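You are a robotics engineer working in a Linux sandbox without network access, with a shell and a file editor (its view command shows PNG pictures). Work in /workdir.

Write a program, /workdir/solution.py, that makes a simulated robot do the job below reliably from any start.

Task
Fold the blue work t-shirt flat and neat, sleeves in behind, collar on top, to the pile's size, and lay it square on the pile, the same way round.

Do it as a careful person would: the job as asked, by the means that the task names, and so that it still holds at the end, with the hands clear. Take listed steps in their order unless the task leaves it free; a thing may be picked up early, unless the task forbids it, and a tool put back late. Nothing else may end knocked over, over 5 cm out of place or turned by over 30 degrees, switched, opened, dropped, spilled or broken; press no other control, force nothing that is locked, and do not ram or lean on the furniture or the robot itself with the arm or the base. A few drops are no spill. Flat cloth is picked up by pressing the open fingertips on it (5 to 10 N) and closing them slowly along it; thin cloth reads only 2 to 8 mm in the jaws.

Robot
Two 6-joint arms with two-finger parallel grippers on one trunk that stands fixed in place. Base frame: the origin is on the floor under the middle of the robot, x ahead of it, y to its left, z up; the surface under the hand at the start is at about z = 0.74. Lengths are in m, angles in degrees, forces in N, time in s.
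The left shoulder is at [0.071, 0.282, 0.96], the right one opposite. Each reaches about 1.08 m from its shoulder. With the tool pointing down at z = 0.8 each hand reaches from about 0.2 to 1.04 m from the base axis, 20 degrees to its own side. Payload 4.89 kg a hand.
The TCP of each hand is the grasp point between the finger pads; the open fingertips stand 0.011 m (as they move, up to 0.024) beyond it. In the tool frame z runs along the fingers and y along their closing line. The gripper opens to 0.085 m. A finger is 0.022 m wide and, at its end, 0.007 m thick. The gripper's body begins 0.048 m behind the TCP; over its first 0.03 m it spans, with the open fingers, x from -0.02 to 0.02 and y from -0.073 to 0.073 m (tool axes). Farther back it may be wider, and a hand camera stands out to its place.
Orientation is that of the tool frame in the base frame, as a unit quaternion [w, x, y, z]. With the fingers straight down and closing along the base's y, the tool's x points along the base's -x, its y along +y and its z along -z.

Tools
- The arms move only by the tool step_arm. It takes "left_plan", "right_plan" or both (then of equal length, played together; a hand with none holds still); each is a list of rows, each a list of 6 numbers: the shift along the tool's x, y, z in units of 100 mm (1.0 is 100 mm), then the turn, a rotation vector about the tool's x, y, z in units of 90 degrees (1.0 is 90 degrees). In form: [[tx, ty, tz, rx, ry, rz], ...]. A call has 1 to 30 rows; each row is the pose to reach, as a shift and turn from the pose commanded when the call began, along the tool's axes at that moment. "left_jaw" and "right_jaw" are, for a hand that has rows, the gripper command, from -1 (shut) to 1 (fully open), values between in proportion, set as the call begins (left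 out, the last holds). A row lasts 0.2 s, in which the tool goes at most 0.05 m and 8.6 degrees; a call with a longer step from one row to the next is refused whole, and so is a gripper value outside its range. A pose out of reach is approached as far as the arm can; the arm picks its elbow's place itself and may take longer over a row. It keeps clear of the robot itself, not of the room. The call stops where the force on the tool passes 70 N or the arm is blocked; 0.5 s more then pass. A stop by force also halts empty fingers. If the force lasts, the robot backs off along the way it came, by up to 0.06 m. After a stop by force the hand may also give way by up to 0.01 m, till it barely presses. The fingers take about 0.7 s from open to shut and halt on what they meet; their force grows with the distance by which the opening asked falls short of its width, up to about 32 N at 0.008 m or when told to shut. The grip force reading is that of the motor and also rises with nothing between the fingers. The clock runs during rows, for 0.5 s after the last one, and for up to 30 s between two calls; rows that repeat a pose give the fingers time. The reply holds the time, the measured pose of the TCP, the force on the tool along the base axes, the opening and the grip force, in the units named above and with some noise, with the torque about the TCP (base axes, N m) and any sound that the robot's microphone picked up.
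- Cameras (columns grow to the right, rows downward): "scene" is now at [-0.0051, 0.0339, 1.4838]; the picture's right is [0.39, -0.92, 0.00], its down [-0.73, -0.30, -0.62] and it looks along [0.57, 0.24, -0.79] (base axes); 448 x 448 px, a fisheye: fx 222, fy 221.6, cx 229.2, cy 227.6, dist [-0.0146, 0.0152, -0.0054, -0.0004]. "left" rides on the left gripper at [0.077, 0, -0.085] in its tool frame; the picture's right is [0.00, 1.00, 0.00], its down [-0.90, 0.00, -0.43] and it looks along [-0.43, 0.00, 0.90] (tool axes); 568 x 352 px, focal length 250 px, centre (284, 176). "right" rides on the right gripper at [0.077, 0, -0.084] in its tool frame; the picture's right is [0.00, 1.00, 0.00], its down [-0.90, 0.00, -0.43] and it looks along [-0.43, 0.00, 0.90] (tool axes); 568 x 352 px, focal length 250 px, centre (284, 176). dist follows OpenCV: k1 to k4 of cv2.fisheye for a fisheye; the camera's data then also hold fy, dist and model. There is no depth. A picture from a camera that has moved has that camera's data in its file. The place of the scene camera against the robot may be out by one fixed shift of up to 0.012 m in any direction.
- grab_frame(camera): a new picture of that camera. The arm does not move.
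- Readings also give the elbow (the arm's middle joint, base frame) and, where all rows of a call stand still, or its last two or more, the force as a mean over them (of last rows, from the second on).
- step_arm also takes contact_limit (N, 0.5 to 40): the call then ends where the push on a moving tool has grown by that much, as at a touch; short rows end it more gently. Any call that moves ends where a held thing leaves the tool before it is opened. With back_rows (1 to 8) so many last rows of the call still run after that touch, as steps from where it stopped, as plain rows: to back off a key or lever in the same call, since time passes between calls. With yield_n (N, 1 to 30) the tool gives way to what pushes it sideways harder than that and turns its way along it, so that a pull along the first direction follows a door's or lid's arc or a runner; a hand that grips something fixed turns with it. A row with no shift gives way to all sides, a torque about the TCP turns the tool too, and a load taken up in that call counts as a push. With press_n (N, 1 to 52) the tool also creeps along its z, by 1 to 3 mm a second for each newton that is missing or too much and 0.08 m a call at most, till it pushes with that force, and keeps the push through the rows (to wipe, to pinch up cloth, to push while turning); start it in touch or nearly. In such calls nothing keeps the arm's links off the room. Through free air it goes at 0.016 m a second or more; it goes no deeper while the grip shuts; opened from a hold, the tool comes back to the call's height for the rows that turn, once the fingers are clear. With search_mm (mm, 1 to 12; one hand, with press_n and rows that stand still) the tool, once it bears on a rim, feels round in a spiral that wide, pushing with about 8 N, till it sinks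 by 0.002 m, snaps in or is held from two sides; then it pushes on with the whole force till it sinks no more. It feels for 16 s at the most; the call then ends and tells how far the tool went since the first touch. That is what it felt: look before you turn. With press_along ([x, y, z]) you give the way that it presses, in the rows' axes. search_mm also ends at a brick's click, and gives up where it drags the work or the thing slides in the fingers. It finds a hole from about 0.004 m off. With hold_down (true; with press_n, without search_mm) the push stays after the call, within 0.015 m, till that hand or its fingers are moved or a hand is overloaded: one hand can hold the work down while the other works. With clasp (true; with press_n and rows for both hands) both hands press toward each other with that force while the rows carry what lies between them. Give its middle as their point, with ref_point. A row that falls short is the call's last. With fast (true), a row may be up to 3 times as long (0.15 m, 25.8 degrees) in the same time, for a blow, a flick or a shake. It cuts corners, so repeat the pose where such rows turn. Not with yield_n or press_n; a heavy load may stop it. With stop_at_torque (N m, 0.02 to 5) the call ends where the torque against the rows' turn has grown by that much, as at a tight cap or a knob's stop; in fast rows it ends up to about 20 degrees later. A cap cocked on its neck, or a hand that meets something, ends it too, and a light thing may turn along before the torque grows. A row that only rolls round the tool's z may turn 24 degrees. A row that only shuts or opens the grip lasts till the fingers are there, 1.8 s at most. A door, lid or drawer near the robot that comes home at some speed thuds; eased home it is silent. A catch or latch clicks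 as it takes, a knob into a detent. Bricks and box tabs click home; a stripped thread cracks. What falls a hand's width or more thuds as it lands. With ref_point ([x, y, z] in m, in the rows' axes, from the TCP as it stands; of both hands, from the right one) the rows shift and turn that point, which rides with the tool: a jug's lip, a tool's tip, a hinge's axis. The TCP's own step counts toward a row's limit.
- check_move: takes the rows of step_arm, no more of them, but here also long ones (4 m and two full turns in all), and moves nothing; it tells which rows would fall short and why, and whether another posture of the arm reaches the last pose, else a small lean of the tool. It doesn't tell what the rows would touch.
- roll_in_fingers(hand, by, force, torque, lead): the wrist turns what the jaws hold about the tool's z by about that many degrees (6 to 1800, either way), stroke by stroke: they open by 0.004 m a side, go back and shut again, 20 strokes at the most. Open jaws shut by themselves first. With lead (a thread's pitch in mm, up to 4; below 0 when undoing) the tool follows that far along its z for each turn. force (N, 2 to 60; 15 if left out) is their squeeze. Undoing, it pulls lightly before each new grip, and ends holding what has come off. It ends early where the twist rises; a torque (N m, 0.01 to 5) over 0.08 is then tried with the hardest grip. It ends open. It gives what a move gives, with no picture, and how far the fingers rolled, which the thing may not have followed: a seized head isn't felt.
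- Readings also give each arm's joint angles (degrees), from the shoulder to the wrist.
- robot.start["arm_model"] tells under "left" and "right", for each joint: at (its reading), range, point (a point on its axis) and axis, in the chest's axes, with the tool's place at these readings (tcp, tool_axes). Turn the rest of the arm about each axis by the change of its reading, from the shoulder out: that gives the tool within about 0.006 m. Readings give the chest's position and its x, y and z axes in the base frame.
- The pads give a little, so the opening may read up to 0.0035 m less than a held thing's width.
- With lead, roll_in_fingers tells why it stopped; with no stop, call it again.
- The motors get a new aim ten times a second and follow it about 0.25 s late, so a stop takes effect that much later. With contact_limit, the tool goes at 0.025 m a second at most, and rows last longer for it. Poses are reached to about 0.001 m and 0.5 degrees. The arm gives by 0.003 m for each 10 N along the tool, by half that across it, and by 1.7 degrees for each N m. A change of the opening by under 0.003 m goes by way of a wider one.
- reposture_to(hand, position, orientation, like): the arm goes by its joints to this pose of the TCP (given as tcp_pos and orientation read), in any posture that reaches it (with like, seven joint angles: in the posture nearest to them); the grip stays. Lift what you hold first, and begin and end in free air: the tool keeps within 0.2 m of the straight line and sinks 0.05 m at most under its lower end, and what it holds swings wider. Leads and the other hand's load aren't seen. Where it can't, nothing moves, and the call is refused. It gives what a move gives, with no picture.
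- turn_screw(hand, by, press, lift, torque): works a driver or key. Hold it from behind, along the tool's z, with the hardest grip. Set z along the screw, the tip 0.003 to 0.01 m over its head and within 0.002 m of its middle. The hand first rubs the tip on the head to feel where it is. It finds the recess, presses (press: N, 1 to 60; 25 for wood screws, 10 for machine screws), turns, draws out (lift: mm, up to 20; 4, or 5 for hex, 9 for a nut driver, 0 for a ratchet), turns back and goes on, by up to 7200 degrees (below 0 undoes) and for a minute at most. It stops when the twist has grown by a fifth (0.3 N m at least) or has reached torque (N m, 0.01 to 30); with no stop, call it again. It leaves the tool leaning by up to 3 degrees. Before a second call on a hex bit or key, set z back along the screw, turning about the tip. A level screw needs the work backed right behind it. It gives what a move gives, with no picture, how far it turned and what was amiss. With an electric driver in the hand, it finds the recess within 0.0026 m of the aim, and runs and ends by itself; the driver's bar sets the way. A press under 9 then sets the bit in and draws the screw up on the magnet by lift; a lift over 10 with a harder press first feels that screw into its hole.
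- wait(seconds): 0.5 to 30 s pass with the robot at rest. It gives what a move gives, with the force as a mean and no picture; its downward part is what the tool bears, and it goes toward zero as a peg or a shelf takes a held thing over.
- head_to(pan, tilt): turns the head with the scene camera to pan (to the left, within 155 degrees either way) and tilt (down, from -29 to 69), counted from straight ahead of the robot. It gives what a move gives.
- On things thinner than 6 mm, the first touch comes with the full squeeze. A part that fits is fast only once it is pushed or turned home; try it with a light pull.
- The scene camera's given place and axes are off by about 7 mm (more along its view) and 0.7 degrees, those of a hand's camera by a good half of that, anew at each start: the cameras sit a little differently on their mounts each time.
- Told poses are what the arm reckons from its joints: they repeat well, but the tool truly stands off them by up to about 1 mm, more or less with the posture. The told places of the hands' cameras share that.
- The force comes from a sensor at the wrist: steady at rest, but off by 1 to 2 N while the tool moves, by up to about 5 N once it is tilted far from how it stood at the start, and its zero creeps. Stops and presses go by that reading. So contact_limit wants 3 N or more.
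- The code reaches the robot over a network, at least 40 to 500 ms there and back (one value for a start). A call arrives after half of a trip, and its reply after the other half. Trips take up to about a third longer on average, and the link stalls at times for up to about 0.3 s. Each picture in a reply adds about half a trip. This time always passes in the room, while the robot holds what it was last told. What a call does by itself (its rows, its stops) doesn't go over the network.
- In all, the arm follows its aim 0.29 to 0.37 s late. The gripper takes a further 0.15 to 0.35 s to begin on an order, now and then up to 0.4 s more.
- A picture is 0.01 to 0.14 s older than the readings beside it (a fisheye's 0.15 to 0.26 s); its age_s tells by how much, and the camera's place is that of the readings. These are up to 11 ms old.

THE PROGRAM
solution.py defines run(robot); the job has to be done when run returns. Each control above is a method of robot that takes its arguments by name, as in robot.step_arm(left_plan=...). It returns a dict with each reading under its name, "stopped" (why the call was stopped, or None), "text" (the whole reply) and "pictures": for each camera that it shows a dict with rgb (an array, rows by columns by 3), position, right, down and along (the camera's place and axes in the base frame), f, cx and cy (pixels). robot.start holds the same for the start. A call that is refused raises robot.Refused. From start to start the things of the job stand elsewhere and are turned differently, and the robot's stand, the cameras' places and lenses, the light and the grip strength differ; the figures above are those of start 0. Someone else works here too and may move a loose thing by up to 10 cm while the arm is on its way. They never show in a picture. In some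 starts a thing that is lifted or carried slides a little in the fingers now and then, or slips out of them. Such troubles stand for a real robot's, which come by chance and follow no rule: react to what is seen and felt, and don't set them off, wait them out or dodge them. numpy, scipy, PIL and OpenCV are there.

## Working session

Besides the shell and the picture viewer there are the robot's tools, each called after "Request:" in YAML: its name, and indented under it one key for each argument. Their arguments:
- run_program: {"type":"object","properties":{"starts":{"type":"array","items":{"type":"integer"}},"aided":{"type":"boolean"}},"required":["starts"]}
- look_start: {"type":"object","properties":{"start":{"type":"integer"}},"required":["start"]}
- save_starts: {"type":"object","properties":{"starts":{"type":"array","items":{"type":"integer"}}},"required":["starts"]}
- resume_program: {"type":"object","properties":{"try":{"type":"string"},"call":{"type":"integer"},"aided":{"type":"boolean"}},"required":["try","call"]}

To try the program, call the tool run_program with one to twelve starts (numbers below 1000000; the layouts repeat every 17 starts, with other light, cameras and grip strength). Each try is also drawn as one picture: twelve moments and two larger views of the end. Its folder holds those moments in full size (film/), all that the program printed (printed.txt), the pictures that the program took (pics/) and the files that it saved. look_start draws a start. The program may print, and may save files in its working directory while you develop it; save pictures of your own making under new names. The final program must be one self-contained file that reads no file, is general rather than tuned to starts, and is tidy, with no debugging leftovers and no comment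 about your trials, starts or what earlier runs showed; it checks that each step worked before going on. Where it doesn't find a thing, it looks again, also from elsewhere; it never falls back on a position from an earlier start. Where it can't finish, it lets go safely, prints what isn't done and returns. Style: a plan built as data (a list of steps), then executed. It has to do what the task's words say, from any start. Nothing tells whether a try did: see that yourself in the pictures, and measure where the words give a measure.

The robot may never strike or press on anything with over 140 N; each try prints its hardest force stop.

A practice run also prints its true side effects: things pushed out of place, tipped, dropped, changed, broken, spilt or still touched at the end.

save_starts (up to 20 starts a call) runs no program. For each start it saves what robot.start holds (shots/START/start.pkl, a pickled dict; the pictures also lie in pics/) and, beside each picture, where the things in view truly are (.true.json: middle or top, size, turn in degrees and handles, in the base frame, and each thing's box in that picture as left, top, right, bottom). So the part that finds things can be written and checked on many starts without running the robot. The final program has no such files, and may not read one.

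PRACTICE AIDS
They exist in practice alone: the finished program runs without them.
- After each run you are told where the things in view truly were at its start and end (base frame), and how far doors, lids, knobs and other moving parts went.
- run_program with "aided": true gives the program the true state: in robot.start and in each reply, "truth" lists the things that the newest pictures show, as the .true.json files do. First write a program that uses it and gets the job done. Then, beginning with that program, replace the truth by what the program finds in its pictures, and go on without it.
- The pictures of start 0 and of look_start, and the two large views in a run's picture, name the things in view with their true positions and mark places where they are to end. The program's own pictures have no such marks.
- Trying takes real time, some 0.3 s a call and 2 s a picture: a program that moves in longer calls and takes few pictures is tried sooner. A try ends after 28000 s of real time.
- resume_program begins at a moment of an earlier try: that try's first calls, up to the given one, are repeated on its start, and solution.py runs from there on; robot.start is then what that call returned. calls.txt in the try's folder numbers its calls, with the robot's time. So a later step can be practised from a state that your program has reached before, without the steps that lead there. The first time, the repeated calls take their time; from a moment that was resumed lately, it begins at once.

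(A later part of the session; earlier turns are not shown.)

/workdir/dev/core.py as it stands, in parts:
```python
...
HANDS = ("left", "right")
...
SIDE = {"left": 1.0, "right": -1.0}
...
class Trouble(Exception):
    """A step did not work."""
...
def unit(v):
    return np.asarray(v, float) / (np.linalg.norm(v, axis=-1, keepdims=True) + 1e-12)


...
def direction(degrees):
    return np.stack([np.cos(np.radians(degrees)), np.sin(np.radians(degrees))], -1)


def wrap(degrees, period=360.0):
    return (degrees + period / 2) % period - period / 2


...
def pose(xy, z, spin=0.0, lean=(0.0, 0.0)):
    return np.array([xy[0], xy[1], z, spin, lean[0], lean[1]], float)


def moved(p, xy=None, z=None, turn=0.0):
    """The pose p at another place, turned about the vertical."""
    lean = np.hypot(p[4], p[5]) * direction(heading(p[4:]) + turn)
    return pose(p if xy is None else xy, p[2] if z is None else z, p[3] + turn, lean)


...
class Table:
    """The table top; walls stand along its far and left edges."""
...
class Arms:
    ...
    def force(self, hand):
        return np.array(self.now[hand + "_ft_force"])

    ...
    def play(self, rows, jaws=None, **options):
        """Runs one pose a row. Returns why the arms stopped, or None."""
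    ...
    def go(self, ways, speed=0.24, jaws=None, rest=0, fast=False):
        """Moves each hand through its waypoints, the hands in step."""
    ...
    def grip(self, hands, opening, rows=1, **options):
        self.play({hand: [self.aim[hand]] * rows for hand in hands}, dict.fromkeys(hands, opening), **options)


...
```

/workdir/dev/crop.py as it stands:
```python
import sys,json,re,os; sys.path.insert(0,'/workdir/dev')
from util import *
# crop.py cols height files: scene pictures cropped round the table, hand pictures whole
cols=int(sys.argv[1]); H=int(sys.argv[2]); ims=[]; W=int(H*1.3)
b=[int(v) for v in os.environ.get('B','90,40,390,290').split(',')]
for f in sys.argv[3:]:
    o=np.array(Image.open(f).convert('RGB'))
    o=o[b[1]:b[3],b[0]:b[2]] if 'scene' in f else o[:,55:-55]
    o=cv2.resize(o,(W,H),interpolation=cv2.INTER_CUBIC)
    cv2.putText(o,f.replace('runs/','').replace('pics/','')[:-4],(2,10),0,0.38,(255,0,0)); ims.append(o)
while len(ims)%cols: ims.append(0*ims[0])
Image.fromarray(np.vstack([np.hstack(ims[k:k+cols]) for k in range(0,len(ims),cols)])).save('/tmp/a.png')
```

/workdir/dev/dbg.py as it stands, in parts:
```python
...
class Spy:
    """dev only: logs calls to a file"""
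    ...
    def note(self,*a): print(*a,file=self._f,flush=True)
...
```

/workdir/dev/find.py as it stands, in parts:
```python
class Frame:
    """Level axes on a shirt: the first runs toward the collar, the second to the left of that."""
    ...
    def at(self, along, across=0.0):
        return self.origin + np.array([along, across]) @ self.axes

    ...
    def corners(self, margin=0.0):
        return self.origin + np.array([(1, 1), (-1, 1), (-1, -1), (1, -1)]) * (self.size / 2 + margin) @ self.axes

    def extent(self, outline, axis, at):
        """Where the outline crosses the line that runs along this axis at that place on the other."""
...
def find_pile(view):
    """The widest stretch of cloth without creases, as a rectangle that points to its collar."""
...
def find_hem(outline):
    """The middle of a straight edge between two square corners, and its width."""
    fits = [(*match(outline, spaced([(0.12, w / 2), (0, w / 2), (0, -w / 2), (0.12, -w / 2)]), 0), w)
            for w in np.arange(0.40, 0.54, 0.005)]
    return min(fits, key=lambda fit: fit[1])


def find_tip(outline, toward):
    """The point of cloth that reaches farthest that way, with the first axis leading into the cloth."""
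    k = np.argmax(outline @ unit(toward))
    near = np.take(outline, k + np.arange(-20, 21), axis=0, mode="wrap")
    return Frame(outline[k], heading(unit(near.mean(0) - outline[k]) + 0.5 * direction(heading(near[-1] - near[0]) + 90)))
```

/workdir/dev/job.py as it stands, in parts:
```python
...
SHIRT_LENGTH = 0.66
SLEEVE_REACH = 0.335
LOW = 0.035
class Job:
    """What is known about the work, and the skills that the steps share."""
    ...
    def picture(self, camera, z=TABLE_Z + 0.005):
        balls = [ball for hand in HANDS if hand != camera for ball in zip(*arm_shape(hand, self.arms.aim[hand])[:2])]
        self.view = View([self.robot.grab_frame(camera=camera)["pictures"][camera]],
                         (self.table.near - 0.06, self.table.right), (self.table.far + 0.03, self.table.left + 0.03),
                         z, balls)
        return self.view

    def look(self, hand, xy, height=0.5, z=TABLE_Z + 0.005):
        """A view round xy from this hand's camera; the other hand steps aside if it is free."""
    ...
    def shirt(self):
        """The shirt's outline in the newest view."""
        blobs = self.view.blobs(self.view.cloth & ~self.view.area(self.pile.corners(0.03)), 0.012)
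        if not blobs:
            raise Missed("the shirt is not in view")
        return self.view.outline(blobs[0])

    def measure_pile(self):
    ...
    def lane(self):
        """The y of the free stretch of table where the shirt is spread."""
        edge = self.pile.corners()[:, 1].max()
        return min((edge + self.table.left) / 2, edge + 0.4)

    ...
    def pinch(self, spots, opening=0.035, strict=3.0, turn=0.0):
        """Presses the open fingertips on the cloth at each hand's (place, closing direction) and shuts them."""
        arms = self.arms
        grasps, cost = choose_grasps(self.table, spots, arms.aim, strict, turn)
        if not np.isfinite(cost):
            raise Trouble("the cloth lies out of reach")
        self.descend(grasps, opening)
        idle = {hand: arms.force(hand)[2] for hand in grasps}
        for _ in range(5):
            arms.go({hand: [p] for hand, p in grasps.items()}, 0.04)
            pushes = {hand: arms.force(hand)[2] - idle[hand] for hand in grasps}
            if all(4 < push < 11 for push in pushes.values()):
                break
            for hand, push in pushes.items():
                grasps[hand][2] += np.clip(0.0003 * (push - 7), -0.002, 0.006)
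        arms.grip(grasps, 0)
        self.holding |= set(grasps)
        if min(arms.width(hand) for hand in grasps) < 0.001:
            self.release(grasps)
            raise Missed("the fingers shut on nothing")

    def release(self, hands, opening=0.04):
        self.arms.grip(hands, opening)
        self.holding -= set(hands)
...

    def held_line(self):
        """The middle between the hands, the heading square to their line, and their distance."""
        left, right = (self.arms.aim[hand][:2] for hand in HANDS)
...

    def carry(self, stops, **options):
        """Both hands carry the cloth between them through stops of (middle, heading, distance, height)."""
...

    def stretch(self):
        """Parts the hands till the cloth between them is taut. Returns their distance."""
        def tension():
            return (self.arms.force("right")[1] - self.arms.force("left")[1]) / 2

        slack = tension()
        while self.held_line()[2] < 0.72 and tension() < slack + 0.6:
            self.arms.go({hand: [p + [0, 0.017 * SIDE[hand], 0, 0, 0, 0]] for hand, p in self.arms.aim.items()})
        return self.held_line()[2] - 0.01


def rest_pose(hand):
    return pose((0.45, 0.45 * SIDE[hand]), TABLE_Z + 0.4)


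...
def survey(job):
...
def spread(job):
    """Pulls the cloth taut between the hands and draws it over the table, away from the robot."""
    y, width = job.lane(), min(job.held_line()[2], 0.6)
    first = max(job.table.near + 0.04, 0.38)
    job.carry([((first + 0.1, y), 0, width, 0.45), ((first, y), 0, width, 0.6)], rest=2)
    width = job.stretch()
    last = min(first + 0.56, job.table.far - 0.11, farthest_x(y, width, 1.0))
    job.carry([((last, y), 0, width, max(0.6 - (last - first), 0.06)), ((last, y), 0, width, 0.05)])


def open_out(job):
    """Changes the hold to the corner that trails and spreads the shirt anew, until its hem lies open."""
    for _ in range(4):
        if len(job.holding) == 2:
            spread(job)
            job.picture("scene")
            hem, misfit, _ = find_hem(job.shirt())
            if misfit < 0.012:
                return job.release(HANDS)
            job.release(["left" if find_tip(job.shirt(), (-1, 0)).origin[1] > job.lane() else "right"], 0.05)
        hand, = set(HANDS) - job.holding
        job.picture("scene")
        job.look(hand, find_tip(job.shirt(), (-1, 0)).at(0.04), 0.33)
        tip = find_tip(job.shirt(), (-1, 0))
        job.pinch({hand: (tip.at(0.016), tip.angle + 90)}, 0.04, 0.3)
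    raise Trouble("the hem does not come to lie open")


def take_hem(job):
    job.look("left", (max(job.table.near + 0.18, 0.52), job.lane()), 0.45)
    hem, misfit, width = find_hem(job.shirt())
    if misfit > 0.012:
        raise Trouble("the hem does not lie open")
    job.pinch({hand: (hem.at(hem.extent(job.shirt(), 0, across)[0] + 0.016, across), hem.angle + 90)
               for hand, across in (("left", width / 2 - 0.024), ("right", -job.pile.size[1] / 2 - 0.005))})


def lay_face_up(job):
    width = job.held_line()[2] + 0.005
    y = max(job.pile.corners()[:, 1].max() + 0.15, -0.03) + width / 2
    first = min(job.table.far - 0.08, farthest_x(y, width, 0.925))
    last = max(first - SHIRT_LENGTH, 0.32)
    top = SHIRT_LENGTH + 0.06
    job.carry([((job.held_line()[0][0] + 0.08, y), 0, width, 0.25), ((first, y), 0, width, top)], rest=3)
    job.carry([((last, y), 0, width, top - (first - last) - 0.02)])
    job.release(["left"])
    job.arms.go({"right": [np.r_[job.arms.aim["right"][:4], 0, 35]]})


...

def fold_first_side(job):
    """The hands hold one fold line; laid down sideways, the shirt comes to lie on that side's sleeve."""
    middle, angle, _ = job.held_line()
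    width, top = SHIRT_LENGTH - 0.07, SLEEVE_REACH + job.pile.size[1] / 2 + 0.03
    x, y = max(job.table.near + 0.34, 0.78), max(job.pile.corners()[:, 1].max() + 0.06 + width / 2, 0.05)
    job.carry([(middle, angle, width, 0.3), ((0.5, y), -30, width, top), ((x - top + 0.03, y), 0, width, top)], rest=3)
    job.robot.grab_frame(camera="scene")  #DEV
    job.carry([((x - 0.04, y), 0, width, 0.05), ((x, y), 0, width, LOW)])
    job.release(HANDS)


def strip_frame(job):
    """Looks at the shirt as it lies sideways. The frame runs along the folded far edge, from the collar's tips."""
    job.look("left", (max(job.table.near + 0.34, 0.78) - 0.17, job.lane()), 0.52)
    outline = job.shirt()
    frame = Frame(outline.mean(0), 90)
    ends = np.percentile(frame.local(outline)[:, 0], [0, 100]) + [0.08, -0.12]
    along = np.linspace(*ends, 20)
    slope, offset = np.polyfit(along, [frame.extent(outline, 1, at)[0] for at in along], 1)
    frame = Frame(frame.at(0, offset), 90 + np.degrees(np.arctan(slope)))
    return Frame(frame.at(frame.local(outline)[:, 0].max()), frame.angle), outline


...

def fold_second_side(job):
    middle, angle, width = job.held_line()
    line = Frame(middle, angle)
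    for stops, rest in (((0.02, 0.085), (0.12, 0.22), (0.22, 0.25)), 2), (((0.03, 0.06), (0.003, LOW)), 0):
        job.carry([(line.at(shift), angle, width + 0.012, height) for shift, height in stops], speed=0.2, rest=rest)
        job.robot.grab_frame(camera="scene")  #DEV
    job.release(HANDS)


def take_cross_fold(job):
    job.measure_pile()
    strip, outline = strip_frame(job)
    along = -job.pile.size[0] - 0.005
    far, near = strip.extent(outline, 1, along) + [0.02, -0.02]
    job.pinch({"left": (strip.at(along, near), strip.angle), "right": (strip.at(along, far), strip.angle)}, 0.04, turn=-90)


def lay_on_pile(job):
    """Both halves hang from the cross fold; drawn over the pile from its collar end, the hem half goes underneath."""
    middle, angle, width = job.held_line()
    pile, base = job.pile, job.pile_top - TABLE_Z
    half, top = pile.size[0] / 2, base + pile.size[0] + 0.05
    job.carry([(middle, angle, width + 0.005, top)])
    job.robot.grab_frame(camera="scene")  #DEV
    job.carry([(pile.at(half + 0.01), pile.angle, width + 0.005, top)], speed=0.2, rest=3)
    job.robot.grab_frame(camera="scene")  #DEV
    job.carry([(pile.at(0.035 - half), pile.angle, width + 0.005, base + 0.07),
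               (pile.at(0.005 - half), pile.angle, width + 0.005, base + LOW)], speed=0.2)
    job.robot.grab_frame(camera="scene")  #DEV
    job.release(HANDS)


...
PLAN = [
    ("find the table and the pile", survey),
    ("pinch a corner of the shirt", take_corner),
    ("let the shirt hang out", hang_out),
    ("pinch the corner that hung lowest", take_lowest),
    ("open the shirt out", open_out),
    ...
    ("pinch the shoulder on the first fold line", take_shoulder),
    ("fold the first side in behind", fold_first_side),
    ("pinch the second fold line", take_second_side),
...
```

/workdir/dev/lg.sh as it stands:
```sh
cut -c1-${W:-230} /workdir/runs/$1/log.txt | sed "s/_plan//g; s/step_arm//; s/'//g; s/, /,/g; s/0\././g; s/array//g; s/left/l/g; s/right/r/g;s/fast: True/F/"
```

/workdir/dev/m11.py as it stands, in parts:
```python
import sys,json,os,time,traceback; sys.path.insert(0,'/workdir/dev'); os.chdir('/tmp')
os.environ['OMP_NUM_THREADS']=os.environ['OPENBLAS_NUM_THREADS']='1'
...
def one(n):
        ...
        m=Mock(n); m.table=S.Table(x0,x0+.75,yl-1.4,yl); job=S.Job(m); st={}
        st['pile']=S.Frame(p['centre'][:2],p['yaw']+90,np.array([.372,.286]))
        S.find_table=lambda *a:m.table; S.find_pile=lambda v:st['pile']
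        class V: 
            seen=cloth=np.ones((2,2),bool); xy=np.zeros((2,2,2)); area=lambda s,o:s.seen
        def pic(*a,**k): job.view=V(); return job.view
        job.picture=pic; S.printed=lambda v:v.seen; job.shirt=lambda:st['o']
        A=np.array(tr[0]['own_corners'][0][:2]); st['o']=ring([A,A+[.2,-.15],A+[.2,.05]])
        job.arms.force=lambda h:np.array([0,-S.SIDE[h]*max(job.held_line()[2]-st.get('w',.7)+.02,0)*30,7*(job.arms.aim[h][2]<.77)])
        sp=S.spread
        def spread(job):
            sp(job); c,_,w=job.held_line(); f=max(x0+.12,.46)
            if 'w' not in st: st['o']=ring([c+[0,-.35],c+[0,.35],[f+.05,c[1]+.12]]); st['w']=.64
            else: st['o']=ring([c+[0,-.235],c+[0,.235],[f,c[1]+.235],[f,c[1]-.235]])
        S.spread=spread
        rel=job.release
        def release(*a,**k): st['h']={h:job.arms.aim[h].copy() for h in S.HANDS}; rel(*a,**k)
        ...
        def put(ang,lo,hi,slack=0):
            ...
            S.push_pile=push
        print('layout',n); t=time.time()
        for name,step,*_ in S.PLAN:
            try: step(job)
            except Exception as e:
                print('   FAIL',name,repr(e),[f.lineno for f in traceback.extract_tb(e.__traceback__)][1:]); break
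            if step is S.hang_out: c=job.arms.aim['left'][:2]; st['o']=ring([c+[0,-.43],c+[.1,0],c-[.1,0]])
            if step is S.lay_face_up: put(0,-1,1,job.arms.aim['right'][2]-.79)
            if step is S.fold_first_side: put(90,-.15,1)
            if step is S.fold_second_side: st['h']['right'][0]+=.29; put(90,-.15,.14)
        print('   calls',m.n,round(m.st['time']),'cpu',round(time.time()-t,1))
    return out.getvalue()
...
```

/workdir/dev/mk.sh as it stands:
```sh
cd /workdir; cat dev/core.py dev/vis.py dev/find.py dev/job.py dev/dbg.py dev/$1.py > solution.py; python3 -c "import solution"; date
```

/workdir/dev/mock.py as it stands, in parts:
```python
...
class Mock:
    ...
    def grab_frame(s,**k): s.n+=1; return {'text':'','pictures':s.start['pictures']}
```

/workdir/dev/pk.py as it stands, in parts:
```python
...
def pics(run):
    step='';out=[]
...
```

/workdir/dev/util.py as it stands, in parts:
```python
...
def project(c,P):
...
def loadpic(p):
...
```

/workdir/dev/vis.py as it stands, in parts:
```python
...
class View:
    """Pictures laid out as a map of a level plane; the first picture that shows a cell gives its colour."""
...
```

```bash
cd /workdir; sed -n '1,6p;41,47p' runs/014_start11/calls.txt | cut -c1-120; python3 - <<'E'
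p='/workdir/dev/job.py'; s=open(p).read()
def sub(a,b):
    global s
    assert s.count(a)==1,(a,s.count(a)); s=s.replace(a,b)
def fn(name,new,nxt):
    global s
    i=s.index(name); j=s.index(nxt,i+5); s=s[:i]+new+s[j:]
sub("        arms.grip(grasps, 0)\n","        arms.grip(grasps, 0, press_n=7.0)\n")
fn("    def stretch(self):",'''    def tighten(self, pull):
        """Parts the hands till the cloth between them pulls so much harder. Returns their distance."""
        arms = self.arms
        apart = np.r_[direction(self.held_line()[1] + 90), 0, 0, 0, 0]
        slack = None
        while self.held_line()[2] < 0.73:
            tension = (arms.force("right") - arms.force("left")) @ apart[:3] / 2
            slack = tension if slack is None else slack
            if tension - slack > pull:
                break
            step = self.held_line()[2] * np.clip(0.035 * (slack + pull - tension), 0.02, 0.075)
            arms.go({hand: [arms.aim[hand] + SIDE[hand] * step / 2 * apart] for hand in HANDS})
        return self.held_line()[2]


''',"def rest_pose")
sub("y, width = job.lane(), min(job.held_line()[2], 0.6)","y, width = job.lane(), np.clip(job.held_line()[2], 0.4, 0.6)")
sub("width = job.stretch()","width = job.tighten(1.4)")
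fn("def open_out",'''def open_out(job):
    """Changes the hold to the corner that trails and spreads the shirt anew, until its hem lies open."""
    for hand in ("left", "right", "right", "left", "left", "right", "right"):
        if len(job.holding) == 1:
            take_trailing(job, *set(HANDS) - job.holding)
        spread(job)
        job.picture("scene")
        if find_hem(job.shirt())[1] < 0.012:
            return job.release(HANDS)
        job.release([hand], 0.05)
    raise Trouble("the hem does not come to lie open")


def take_trailing(job, hand):
    toward = (-1, 0.45 * SIDE[hand])
    job.picture("scene")
    job.look(hand, find_tip(job.shirt(), toward).at(0.04), 0.33)
    tip = find_tip(job.shirt(), toward)
    job.pinch({hand: (tip.at(0.016), tip.angle + 90)}, 0.04, 0.3)


''',"def take_hem")
sub('(("left", width / 2 - 0.024), ("right", -job.pile.size[1] / 2 - 0.005))})','(("left", width / 2 - 0.024), ("right", 0.024 - width / 2))})')
sub('''    width = job.held_line()[2] + 0.005
    y = max(job.pile.corners()[:, 1].max() + 0.15, -0.03) + width / 2''','''    width = job.held_line()[2] + 0.025
    y = max(job.pile.corners()[:, 1].max() + 0.08, -0.1) + width / 2''')
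fn("def fold_first_side",'''def lay_sideways(job, pull=2.0):
    """The hands hold one fold line; laid down sideways, the shirt comes to lie on that side's sleeve."""
    middle, angle, _ = job.held_line()
    width, top = SHIRT_LENGTH - 0.08, SLEEVE_REACH + job.pile.size[1] / 2 + 0.03
    x, y = max(job.table.near + 0.34, 0.78), max(job.pile.corners()[:, 1].max() + 0.06 + width / 2, 0.05)
    job.carry([((middle + (0.45, y)) / 2, angle * 0.8, width, 0.3), ((0.42, y), 0, width, top)], rest=3)
    width = job.tighten(pull)
    job.carry([((x - top + 0.03, y), 0, width, top)], rest=2)
    job.carry([((x - 0.04, y), 0, width, 0.05), ((x, y), 0, width, LOW)])
    job.robot.grab_frame(camera="scene")  #DEV
    job.carry([((x, y), 0, SHIRT_LENGTH - 0.07, LOW)])


def move_in_on_hem(job):
    corner = job.arms.aim["right"][:2]
    job.release(["right"])
    job.look("right", corner - [0.06, -0.05], 0.25)
    line = Frame(corner, 84)
    across = 0.235 - 0.024 - job.pile.size[1] / 2 - 0.005
    job.pinch({"right": (line.at(line.extent(job.shirt(), 0, across)[0] + 0.016, across), line.angle + 90)})


def fold_first_side(job):
    lay_sideways(job, 3.0)
    job.release(HANDS)


''',"def strip_frame")
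fn("def fold_second_side",'''def fold_second_side(job):
    middle, angle, span = job.held_line()
    line = Frame(middle, angle)
    job.carry([(line.at(0.01), angle, span, 0.06)], rest=3)
    width = job.tighten(3.0)
    for stops, rest in (((0.09, 0.2), (0.17, 0.235)), 2), (((0.025, 0.055), (-0.005, LOW)), 0):
        job.carry([(line.at(shift), angle, width, height) for shift, height in stops], speed=0.2, rest=rest)
        job.robot.grab_frame(camera="scene")  #DEV
    job.carry([(line.at(-0.005), angle, span + 0.005, LOW)])
    job.release(HANDS)


''',"def take_cross_fold")
sub('''    job.carry([(middle, angle, width + 0.005, top)])
''','''    job.carry([(middle, angle, width, 0.08)], rest=3)
    width = job.tighten(2.0) - 0.005
    job.carry([(middle, angle, width + 0.005, top)])
''')
open(p,'w').write(s)
E
cat > dev/ed.py <<'E'
class Ed:
    def __init__(s,p): s.p='/workdir/dev/'+p; s.s=open(s.p).read()
    def __enter__(s): return s
    def __exit__(s,t,*a):
        if t is None: open(s.p,'w').write(s.s)
    def sub(s,a,b):
        assert s.s.count(a)==1,(a,s.s.count(a)); s.s=s.s.replace(a,b)
    def fn(s,name,new):
        """replace the def/class starting with name (with its indent) up to the next one at the same or lower indent"""
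        import re
        i=s.s.index(name); ind=len(name)-len(name.lstrip())
        m=re.compile(r'\n+(?= {0,%d}\S)'%ind).search(s.s,i+5); s.s=s.s[:i]+new.rstrip('\n')+(s.s[m.start():] if m else '\n')
E
cat > dev/e11.py <<'E'

def run(robot):
    import traceback
    robot=Spy(robot); job=Job(robot); plan=PLAN
    if RESUME:
        name,T,P,H=RESUME; plan=PLAN[[n for n,_ in PLAN].index(name):]
        job.table=job.arms.table=Table(*T); job.pile=Frame(P[:2],P[2],np.array(P[3:])); job.holding=set(H)
    for name,step in plan:
        for k in range(3):
            robot.note("##",name)
            if job.pile: robot.note("@",robot._n,repr((name,[round(float(v),4) for v in vars(job.table).values()],np.round([*job.pile.origin,job.pile.angle,*job.pile.size],4).tolist(),list(job.holding))))
            try: step(job); break
            except Exception as e:
                print(robot._n,"FAIL",name,repr(e)[:100],[f.name for f in traceback.extract_tb(e.__traceback__)][2:])
                if not isinstance(e,Missed) or k==2:
                    robot.grab_frame(camera="scene"); return
    print("done",robot._n)
E
echo 'cd /workdir; (cat dev/core.py dev/vis.py dev/find.py dev/job.py dev/dbg.py dev/e11.py; [ -f dev/var.py ] && cat dev/var.py; if [ -n "$1" ]; then L=$(grep "^@ .*$2" runs/$1/log.txt | head -1); echo "$L" >&2; echo "RESUME=$(echo "$L" | cut -d" " -f3-)"; else echo RESUME=None; fi) > solution.py; python3 -c "import solution"; date' > dev/mk.sh
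python3 - <<'E'
import sys; sys.path.insert(0,'/workdir/dev')
from ed import Ed
with Ed('job.py') as e:
    e.sub('''    ("fold the first side in''','''    ("turn the shirt sideways", lay_sideways),
    ("pinch the hem on the first fold line", move_in_on_hem),
    ("fold the first side in''')
with Ed('m11.py') as e:
    e.sub("            if step is S.fold_first_side:","            if step is S.lay_sideways: st['h']=dict(job.arms.aim); put(90,-.15,1)\n            if step is S.fold_first_side:")
    e.sub("np.array([0,-S.SIDE[h]*max(job.held_line()[2]-st.get('w',.7)+.02,0)*30,","np.array([*S.direction(job.held_line()[1]+90)*-S.SIDE[h]*max(job.held_line()[2]-(st.get('w',.7) if step is S.open_out else .25 if step is S.lay_on_pile else .59),0)*60,")
E
sh dev/mk.sh; python3 dev/m11.py 2 5 6 10 11 15 13 | cut -c1-150; grep -n "scene" runs/014_start11/log.txt | head -0; python3 - <<'E'
import sys; sys.path.insert(0,'/workdir/dev'); sys.path.insert(0,'/workdir')
from util import loadpic; from pk import pics; from solution import *; import json
for n in (0,2,5,6,10,11,13,15):
    tr=json.load(open(f'/workdir/shots/{n}/pics/000_scene.true.json'))['things']; p=tr[1]
    for s,c,k,f in pics(f'014_start{n}'):
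        if c=='right' and ('find' in s):
            P=find_pile(View([loadpic(f)],(.1,-.9),(1.3,.3),0.775)); print(n,P.origin,P.origin-p['centre'][:2],round(P.angle,1),round(wrap(P.angle-p['yaw']-90),1),P.size)
E
```

```text
1 1.1 s head_to
2 1.2 s grab_frame
3 1.6 s grab_frame
4 3.9 s step_arm
5 4.0 s grab_frame
6 4.8 s grab_frame
41 68.0 s step_arm
42 68.1 s grab_frame
43 70.7 s step_arm
44 71.8 s step_arm
45 75.0 s step_arm
46 75.1 s grab_frame
47 78.0 s step_arm
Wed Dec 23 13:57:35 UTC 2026
layout 2
   calls 118 177 cpu 2.9
layout 5
   calls 117 175 cpu 2.9
layout 6
   calls 117 174 cpu 2.8
layout 10
   take_cross_fold cost 40 [ 0.51  0.18  0.76  0.   10.    0.  ] [ 0.76  0.18  0.76 -0.   10.   -0.  ]
   calls 117 174 cpu 2.6
layout 11
   take_cross_fold cost 40 [ 0.51  0.17  0.76 -0.   10.   -0.  ] [ 0.76  0.17  0.76  0.   10.    0.  ]
   calls 117 175 cpu 2.0
layout 15
   calls 117 175 cpu 2.1
layout 13
   calls 117 175 cpu 2.0
0 [ 0.823 -0.404] [-0.015 -0.012] 16.4 -0.6 [0.349 0.267]
2 [ 0.481 -0.539] [-0.006 -0.001] 5.8 -0.2 [0.352 0.269]
5 [ 0.516 -0.301] [-0.011 -0.008] 11.6 -1.4 [0.357 0.273]
6 [ 0.503 -0.383] [-0.011 -0.004] -14.7 -0.7 [0.353 0.271]
10 [ 0.483 -0.298] [-0.008 -0.009] -2.7 -0.7 [0.354 0.27 ]
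11 [ 0.592 -0.294] [-0.016 -0.003] 0.0 -1.0 [0.355 0.272]
13 [ 0.765 -0.337] [-0.012 -0.007] 9.9 -0.1 [0.352 0.269]
15 [ 0.504 -0.348] [-0.008 -0.002] 20.3 0.3 [0.352 0.269]
```

```bash
cd /workdir; rm -f /tmp/a.png; python3 - <<'E'
import sys; sys.path.insert(0,'/workdir/dev'); sys.path.insert(0,'/workdir')
from util import loadpic,Image; from pk import pics; from solution import *; import json
ims=[]
for n,w,cam in ((11,'find','right'),(13,'find','right'),(11,'a corner','left'),(15,'the hem','right'),(5,'second fold','right'),(13,'second fold','right')):
    tr=json.load(open(f'/workdir/shots/{n}/pics/000_scene.true.json'))['things']
    f=[f for s,c,k,f in pics(f'014_start{n}') if c==cam and w in s][0]; c=loadpic(f); im=cv2.resize(c['rgb'],None,fx=2,fy=2,interpolation=cv2.INTER_CUBIC)
    for p,col in ((tr[1],(255,0,0)),(tr[2],(0,255,0))):
        C=Frame(p['centre'][:2],p['yaw']+90,np.array([.372,.286])).corners()
        uv=project(c,np.c_[C,[p['centre'][2]]*4])*2+.5; cv2.polylines(im,[np.round(uv).astype(np.int32)],True,col,1)
    m=np.clip(uv.mean(0),(260,240),(1136-260,704-240)).astype(int); ims.append(im[m[1]-240:m[1]+240,m[0]-260:m[0]+260])
Image.fromarray(np.vstack([np.hstack(ims[:3]),np.hstack(ims[3:])])).save('/tmp/a.png')
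E
```

```text
(no output)
```

View /tmp/a.png

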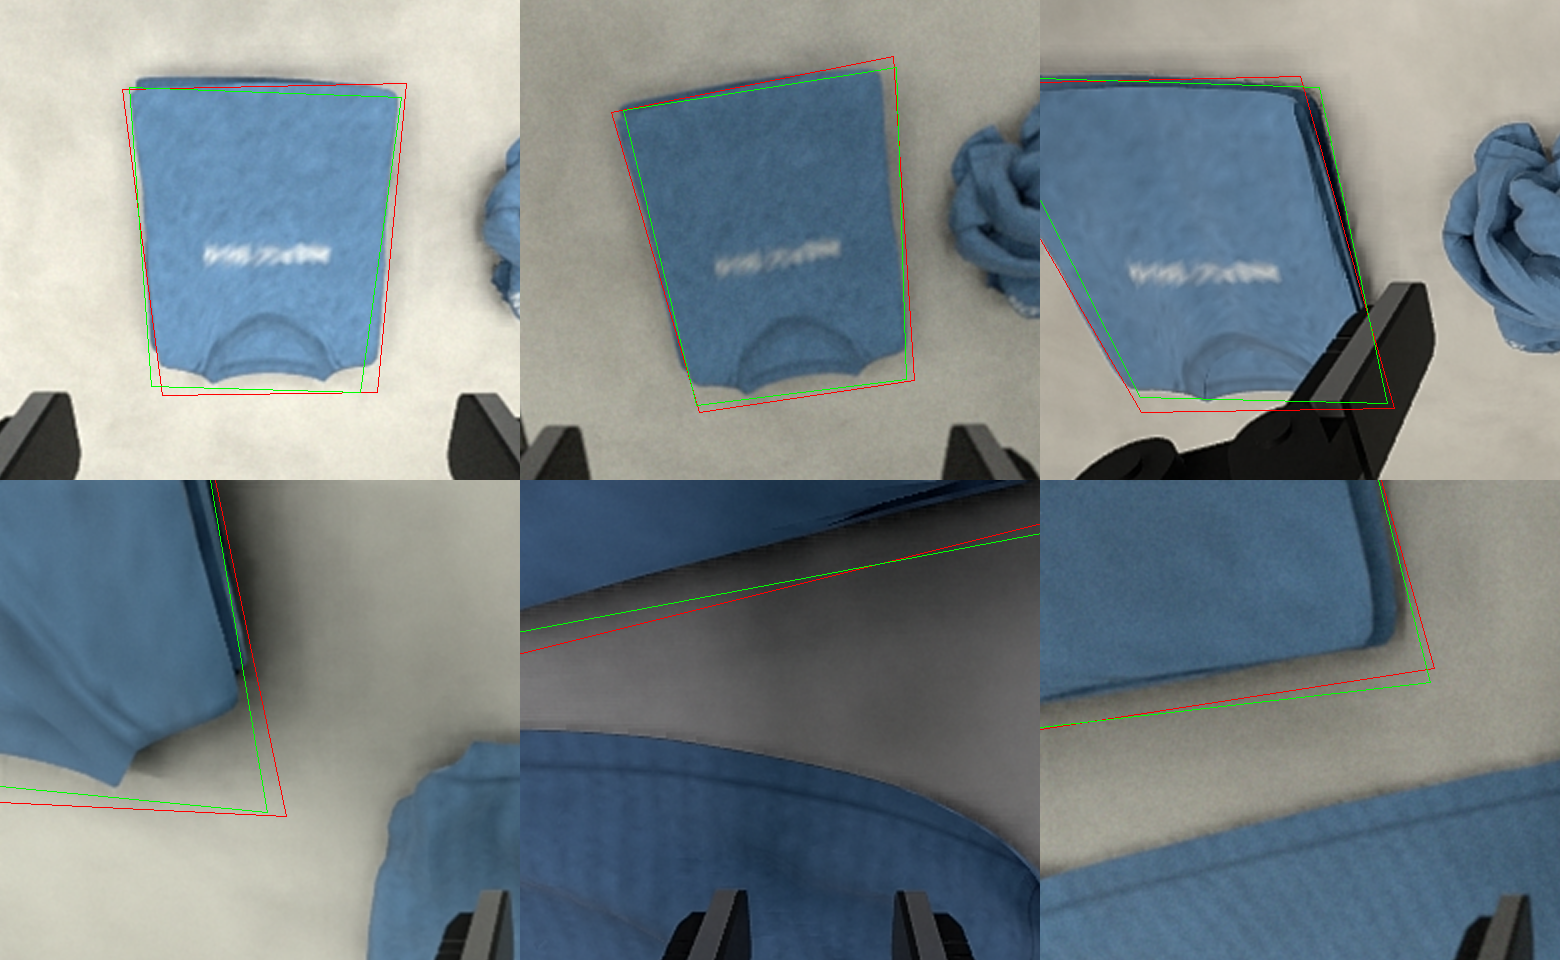

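```bash
cd /workdir; cat > dev/var.py <<'E'
def run(robot):
    robot=Spy(robot); job=Job(robot); a=job.arms; survey(job)
    def tr(tag):
        robot.grab_frame(camera="scene"); L=[t for t in robot.last["truth"] if t["name"].startswith("folded")]
        print(tag,[(t["centre"],t["yaw"]) for t in L],a.force("right")); p=max(L,key=lambda t:t["centre"][2]); return Frame(p["centre"][:2],p["yaw"]+90)
    def push(P,p0,p1,spin,lean):
        a.go({"right":[moved(a.aim["right"],z=0.88),pose(P.at(*p0),0.88,spin,lean),pose(P.at(*p0),0.76,spin,lean)]},jaws={"right":0.085})
        a.go({"right":[pose(P.at(*p1),0.76,spin,lean)]},0.08)
    P=tr("start")
    push(P,(0.22,0),(0.09,0),P.angle,30*P.axes[0]); P2=tr("far push"); a.go({"right":[moved(a.aim["right"],P.at(0.12,0))]}); P=P2
    push(P,(-0.22,0),(-0.09,0),P.angle,10*P.axes[0]); P2=tr("near push"); a.go({"right":[moved(a.aim["right"],P.at(-0.12,0))]}); P=P2
    push(P,(0,0.18),(0,-0.0),P.angle+90,(0,0)); P2=tr("side push"); a.go({"right":[moved(a.aim["right"],P.at(0,0.03))]}); P=P2
    a.go({"right":[moved(a.aim["right"],z=0.88),pose(P.origin,0.83)]})
    print(a.play({"right":[pose(P.origin,z) for z in np.arange(0.827,0.77,-0.003)]},contact_limit=4),a.aim["right"],a.force("right"))
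    a.play({"right":[a.aim["right"]]*4},press_n=8); z=a.aim["right"][2]
    a.play({"right":[pose(P.origin+np.array([-0.06,0.1])*k/12,z) for k in range(1,13)]},press_n=8); tr("drag")
E
sh dev/mk.sh
```

```text
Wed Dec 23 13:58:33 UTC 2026
```

Request:
run_program:
  starts: [8,9]
  aided: true

```text
start 8: the program crashed; ended at 11 s after 8 calls; force stops 0; side effects: none; picture: runs/015_start8/film.png
truly, at the start (base frame, m): blue work t-shirt middle [0.824, 0.298, 0.781], its own corners (two of the hem, then the upper outer ends) [[0.701, 0.37, 0.742], [0.828, 0.316, 0.741], [0.723, 0.242, 0.743], [0.773, 0.39, 0.741]], the middle of its top edge [0.958, 0.26, 0.749], 13% lying open; folded work t-shirt middle [0.856, -0.039, 0.769], turned -97.0 degrees; folded work t-shirt middle [0.86, -0.051, 0.749], turned -99.0 degrees
truly, at the end (base frame, m): blue work t-shirt middle [0.824, 0.298, 0.781], its own corners (two of the hem, then the upper outer ends) [[0.701, 0.37, 0.742], [0.828, 0.316, 0.741], [0.723, 0.242, 0.743], [0.773, 0.39, 0.741]], the middle of its top edge [0.958, 0.26, 0.749], 13% lying open
start [] [-0.7  1.2 -1. ]
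Traceback (most recent call last):
  File "solution.py", line 844, in run
    P=tr("start")
  File "solution.py", line 840, in tr
    print(tag,[(t["centre"],t["yaw"]) for t in L],a.force("right")); p=max(L,key=lambda t:t["centre"][2]); return Frame(p["centre"][:2],p["yaw"]+90)
                                                                       ~~~^^^^^^^^^^^^^^^^^^^^^^^^^^^^^^^
ValueError: max() iterable argument is empty

start 9: the program crashed; ended at 7 s after 6 calls; force stops 0; side effects: none; picture: runs/015_start9/film.png
truly, at the start (base frame, m): blue work t-shirt middle [0.748, 0.112, 0.781], its own corners (two of the hem, then the upper outer ends) [[0.624, 0.183, 0.742], [0.752, 0.13, 0.741], [0.648, 0.055, 0.743], [0.696, 0.204, 0.741]], the middle of its top edge [0.883, 0.075, 0.749], 13% lying open; folded work t-shirt middle [0.836, -0.277, 0.769], turned -74.0 degrees; folded work t-shirt middle [0.84, -0.282, 0.749], turned -77.0 degrees
truly, at the end (base frame, m): blue work t-shirt middle [0.748, 0.112, 0.781], its own corners (two of the hem, then the upper outer ends) [[0.624, 0.183, 0.742], [0.752, 0.13, 0.741], [0.648, 0.055, 0.743], [0.696, 0.204, 0.741]], the middle of its top edge [0.883, 0.075, 0.749], 13% lying open
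start [] [-0.2  0.  -0.4]
Traceback (most recent call last):
  File "solution.py", line 844, in run
    P=tr("start")
  File "solution.py", line 840, in tr
    print(tag,[(t["centre"],t["yaw"]) for t in L],a.force("right")); p=max(L,key=lambda t:t["centre"][2]); return Frame(p["centre"][:2],p["yaw"]+90)
                                                                       ~~~^^^^^^^^^^^^^^^^^^^^^^^^^^^^^^^
ValueError: max() iterable argument is empty
```

```bash
cd /workdir; cat > dev/var.py <<'E'
def run(robot):
    robot=Spy(robot); job=Job(robot); a=job.arms; survey(job)
    def tr(tag):
        f=a.force("right"); a.go({"right":[moved(a.aim["right"],z=0.88)]}); job.look("right",job.pile.origin)
        L=[t for t in robot.last["truth"] if t["name"].startswith("folded")]
        print(tag,[(t["centre"],t["yaw"]) for t in L],f); p=max(L,key=lambda t:t["centre"][2]); return Frame(p["centre"][:2],p["yaw"]+90)
    def push(P,p0,p1,spin,lean):
        a.go({"right":[pose(P.at(*p0),0.88,spin,lean),pose(P.at(*p0),0.76,spin,lean)]},jaws={"right":0.085})
        a.go({"right":[pose(P.at(*p1),0.76,spin,lean)]},0.08); print(a.force("right"),a.aim["right"])
        a.go({"right":[pose(P.at(*(p1+0.03*unit(np.subtract(p0,p1)))),0.76,spin,lean)]})
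    P=tr("start")
    push(P,(0,0.165),(0,-0.05),P.angle+90,(0,0)); P=tr("side push")
    push(P,(0.22,0),(0.11,0),P.angle,30*P.axes[0]); P=tr("far push")
    push(P,(-0.22,0),(-0.12,0),P.angle,10*P.axes[0]); P=tr("near push")
    a.go({"right":[pose(P.origin,0.83)]})
    print(a.play({"right":[pose(P.origin,z) for z in np.arange(0.827,0.77,-0.003)]},contact_limit=4),a.aim["right"],a.force("right"))
    a.play({"right":[a.aim["right"]]*4},press_n=8); z=a.aim["right"][2]
    a.play({"right":[pose(P.origin+np.array([-0.06,0.1])*k/12,z) for k in range(1,13)]},press_n=8); tr("drag")
E
sh dev/mk.sh
```

```text
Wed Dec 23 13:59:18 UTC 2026
```

Request:
run_program:
  starts: [8,9]
  aided: true

```text
start 8: the program crashed; ended at 15 s after 10 calls; force stops 0; side effects: none; picture: runs/016_start8/film.png
truly, at the start (base frame, m): blue work t-shirt middle [0.824, 0.298, 0.781], its own corners (two of the hem, then the upper outer ends) [[0.701, 0.37, 0.742], [0.828, 0.316, 0.741], [0.723, 0.242, 0.743], [0.773, 0.39, 0.741]], the middle of its top edge [0.958, 0.26, 0.749], 13% lying open; folded work t-shirt middle [0.856, -0.039, 0.769], turned -97.0 degrees; folded work t-shirt middle [0.86, -0.051, 0.749], turned -99.0 degrees
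truly, at the end (base frame, m): blue work t-shirt middle [0.824, 0.298, 0.781], its own corners (two of the hem, then the upper outer ends) [[0.701, 0.37, 0.742], [0.828, 0.316, 0.741], [0.723, 0.242, 0.743], [0.773, 0.39, 0.741]], the middle of its top edge [0.958, 0.26, 0.749], 13% lying open
start [] [-0.9  1.  -0.9]
Traceback (most recent call last):
  File "solution.py", line 846, in run
    P=tr("start")
  File "solution.py", line 841, in tr
    print(tag,[(t["centre"],t["yaw"]) for t in L],f); p=max(L,key=lambda t:t["centre"][2]); return Frame(p["centre"][:2],p["yaw"]+90)
                                                        ~~~^^^^^^^^^^^^^^^^^^^^^^^^^^^^^^^
ValueError: max() iterable argument is empty

start 9: the program crashed; ended at 12 s after 8 calls; force stops 0; side effects: none; picture: runs/016_start9/film.png
truly, at the start (base frame, m): blue work t-shirt middle [0.748, 0.112, 0.781], its own corners (two of the hem, then the upper outer ends) [[0.624, 0.183, 0.742], [0.752, 0.13, 0.741], [0.648, 0.055, 0.743], [0.696, 0.204, 0.741]], the middle of its top edge [0.883, 0.075, 0.749], 13% lying open; folded work t-shirt middle [0.836, -0.277, 0.769], turned -74.0 degrees; folded work t-shirt middle [0.84, -0.282, 0.749], turned -77.0 degrees
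truly, at the end (base frame, m): blue work t-shirt middle [0.748, 0.112, 0.781], its own corners (two of the hem, then the upper outer ends) [[0.624, 0.183, 0.742], [0.752, 0.13, 0.741], [0.648, 0.055, 0.743], [0.696, 0.204, 0.741]], the middle of its top edge [0.883, 0.075, 0.749], 13% lying open
start [] [ 0.3 -0.1  0.2]
Traceback (most recent call last):
  File "solution.py", line 846, in run
    P=tr("start")
  File "solution.py", line 841, in tr
    print(tag,[(t["centre"],t["yaw"]) for t in L],f); p=max(L,key=lambda t:t["centre"][2]); return Frame(p["centre"][:2],p["yaw"]+90)
                                                        ~~~^^^^^^^^^^^^^^^^^^^^^^^^^^^^^^^
ValueError: max() iterable argument is empty
```

```bash
cd /workdir; W=150 sh dev/lg.sh 016_start9; rm -f /tmp/a.png; python3 dev/crop.py 5 230 $(ls runs/016_start9/pics/*.png | tail -4) $(ls runs/016_start8/pics/*.png | tail -6)
```

```text
1 [1r 1.4s] head_to {pan: np.float64(9.51),tilt: 48} 
2 [2r 1.4s] grab_frame {camera: scene} taken ([[.624,.183,.742],[.752,.13,.741],[.648,.055,.743],[.696,.204,.741]],[.883,
3 [3r 1.4s] grab_frame {camera: scene} taken ([[.624,.183,.742],[.752,.13,.741],[.648,.055,.743],[.696,.204,.741]],[.883,
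4 [5r 5.2s]  {F,r: 4,r_jaw: 1.0,l: 4} l:[.45,.45,1.14] F[.9,-.6,-2.4] w.0851 r:[.671,-.29
5 [6r 5.2s] grab_frame {camera: r} taken ([[.624,.183,.742],[.752,.13,.741],[.648,.055,.743],[.696,.204,.741]],[.883,
6 [8r 8.9s]  {r: 8} r:[.671,-.289,.88] F[.2,-.7,.6] w.0851 
7 [9r 1.9s]  {F,r: 5,r_jaw: 1.0,l: 5} l:[.45,.45,1.14] F[.7,.3,-1.1] w.0851 r:[.672,-.29
8 [10r 1.9s] grab_frame {camera: r} taken ([[.624,.183,.742],[.752,.13,.741],[.648,.055,.743],[.696,.204,.741]],[.88
```

View /tmp/a.png

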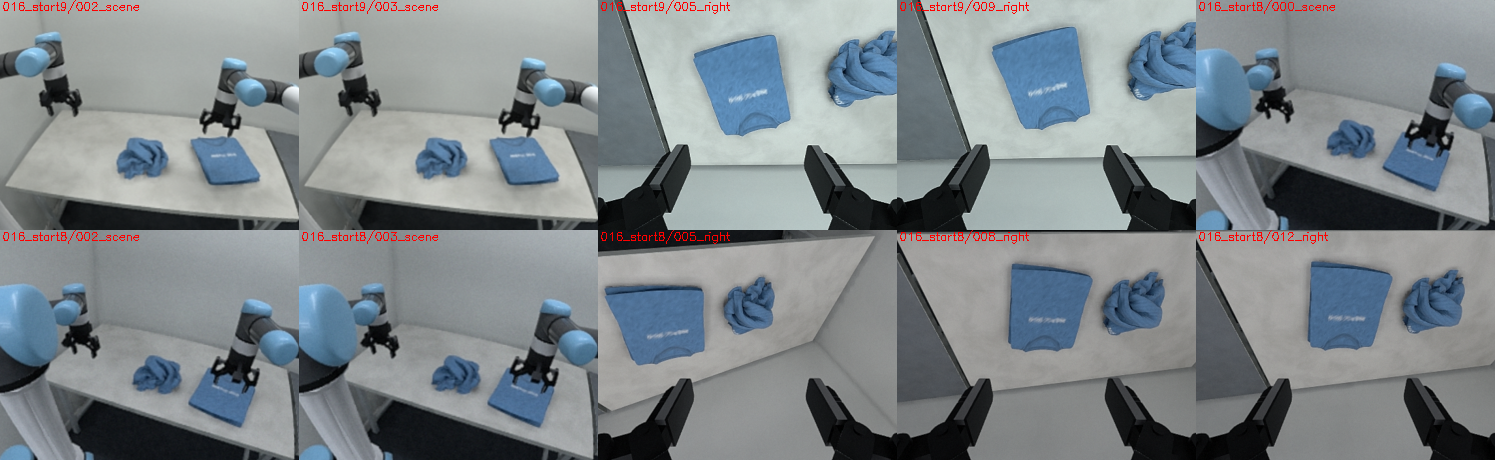

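```bash
cd /workdir; python3 - <<'E'
import sys; sys.path.insert(0,'/workdir/dev')
from ed import Ed
with Ed('var.py') as e:
    e.fn("    def tr(tag):",'''    def tr(tag):
        a.go({"right":[moved(a.aim["right"],z=max(0.88,a.aim["right"][2]))]}); job.measure_pile()
        print(tag,job.pile.origin,round(job.pile.angle,1),[(t["name"],t["centre"],t.get("yaw")) for t in robot.last["truth"][1:]]); return job.pile
''')
E
sh dev/mk.sh
```

```text
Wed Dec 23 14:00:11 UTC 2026
```

Request:
run_program:
  starts: [8,9]
  aided: true

```text
start 8: the program ran to its end; ended at 84 s after 43 calls; force stops 0; side effects: tee pile was pushed out of place; picture: runs/017_start8/film.png
truly, at the start (base frame, m): blue work t-shirt middle [0.824, 0.298, 0.781], its own corners (two of the hem, then the upper outer ends) [[0.701, 0.37, 0.742], [0.828, 0.316, 0.741], [0.723, 0.242, 0.743], [0.773, 0.39, 0.741]], the middle of its top edge [0.958, 0.26, 0.749], 13% lying open; folded work t-shirt middle [0.856, -0.039, 0.769], turned -97.0 degrees; folded work t-shirt middle [0.86, -0.051, 0.749], turned -99.0 degrees
truly, at the end (base frame, m): blue work t-shirt middle [0.824, 0.298, 0.781], its own corners (two of the hem, then the upper outer ends) [[0.701, 0.37, 0.742], [0.828, 0.316, 0.741], [0.723, 0.242, 0.743], [0.773, 0.39, 0.741]], the middle of its top edge [0.958, 0.26, 0.749], 13% lying open
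start [ 0.839 -0.04 ] -7.4 []
[1.2 5.9 8. ] [ 0.833 -0.09   0.76  82.559  0.     0.   ]
side push [ 0.821 -0.243] -2.5 []
[ 3.7 -0.9  3.3] [ 0.931 -0.248  0.76  -2.469 29.972 -1.292]
far push [ 0.716 -0.237] -2.5 []
[-6.  -0.4  8.9] [ 0.596 -0.232  0.76  -2.452  9.991 -0.428]
near push [ 0.779 -0.238] -1.4 []
stopped in row 17 (right hand): the force on the tool changed by as much as was asked; the commanded pose now lies on the row's line, as far along as the tool got [ 0.778 -0.237  0.789 -0.115  0.114 -0.115] [-0.6  0.1  0.9]
drag [ 0.719 -0.143] -1.3 []

start 9: the program crashed; ended at 53 s after 27 calls; force stops 0; side effects: tee pile was pushed out of place; picture: runs/017_start9/film.png
truly, at the start (base frame, m): blue work t-shirt middle [0.748, 0.112, 0.781], its own corners (two of the hem, then the upper outer ends) [[0.624, 0.183, 0.742], [0.752, 0.13, 0.741], [0.648, 0.055, 0.743], [0.696, 0.204, 0.741]], the middle of its top edge [0.883, 0.075, 0.749], 13% lying open; folded work t-shirt middle [0.836, -0.277, 0.769], turned -74.0 degrees; folded work t-shirt middle [0.84, -0.282, 0.749], turned -77.0 degrees
truly, at the end (base frame, m): blue work t-shirt middle [0.748, 0.112, 0.781], its own corners (two of the hem, then the upper outer ends) [[0.624, 0.183, 0.742], [0.752, 0.13, 0.741], [0.648, 0.055, 0.743], [0.696, 0.204, 0.741]], the middle of its top edge [0.883, 0.075, 0.749], 13% lying open; folded work t-shirt middle [0.86, -0.492, 0.749], turned -72.0 degrees; folded work t-shirt middle [0.86, -0.49, 0.769], turned -72.0 degrees; blue tray middle [0.73, -0.97, 0.754], turned -90.0 degrees
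start [ 0.827 -0.283] 15.4 []
[0.1 1.6 1.4] [  0.84   -0.331   0.76  105.397   0.      0.   ]
side push [ 0.881 -0.481] 16.4 []
[2.5 1.1 5.3] [ 0.987 -0.45   0.76  16.376 28.783  8.458]
far push [ 0.788 -0.509] 14.8 []
[-6.  -2.5  9.6] [ 0.672 -0.539  0.76  14.768  9.67   2.549]
Traceback (most recent call last):
  File "solution.py", line 848, in run
    push(P,(-0.22,0),(-0.12,0),P.angle,10*P.axes[0]); P=tr("near push")
    ~~~~^^^^^^^^^^^^^^^^^^^^^^^^^^^^^^^^^^^^^^^^^^^^
  File "solution.py", line 844, in push
    a.go({"right":[pose(P.at(*(p1+0.03*unit(np.subtract(p0,p1)))),0.76,spin,lean)]})
    ~~~~^^^^^^^^^^^^^^^^^^^^^^^^^^^^^^^^^^^^^^^^^^^^^^^^^^^^^^^^^^^^^^^^^^^^^^^^^^^^
  File "solution.py", line 229, in go
    raise Trouble(stopped)
<run_path>.Trouble: stopped in row 1 (right hand): the held thing left the tool; the commanded pose is now the measured one
```

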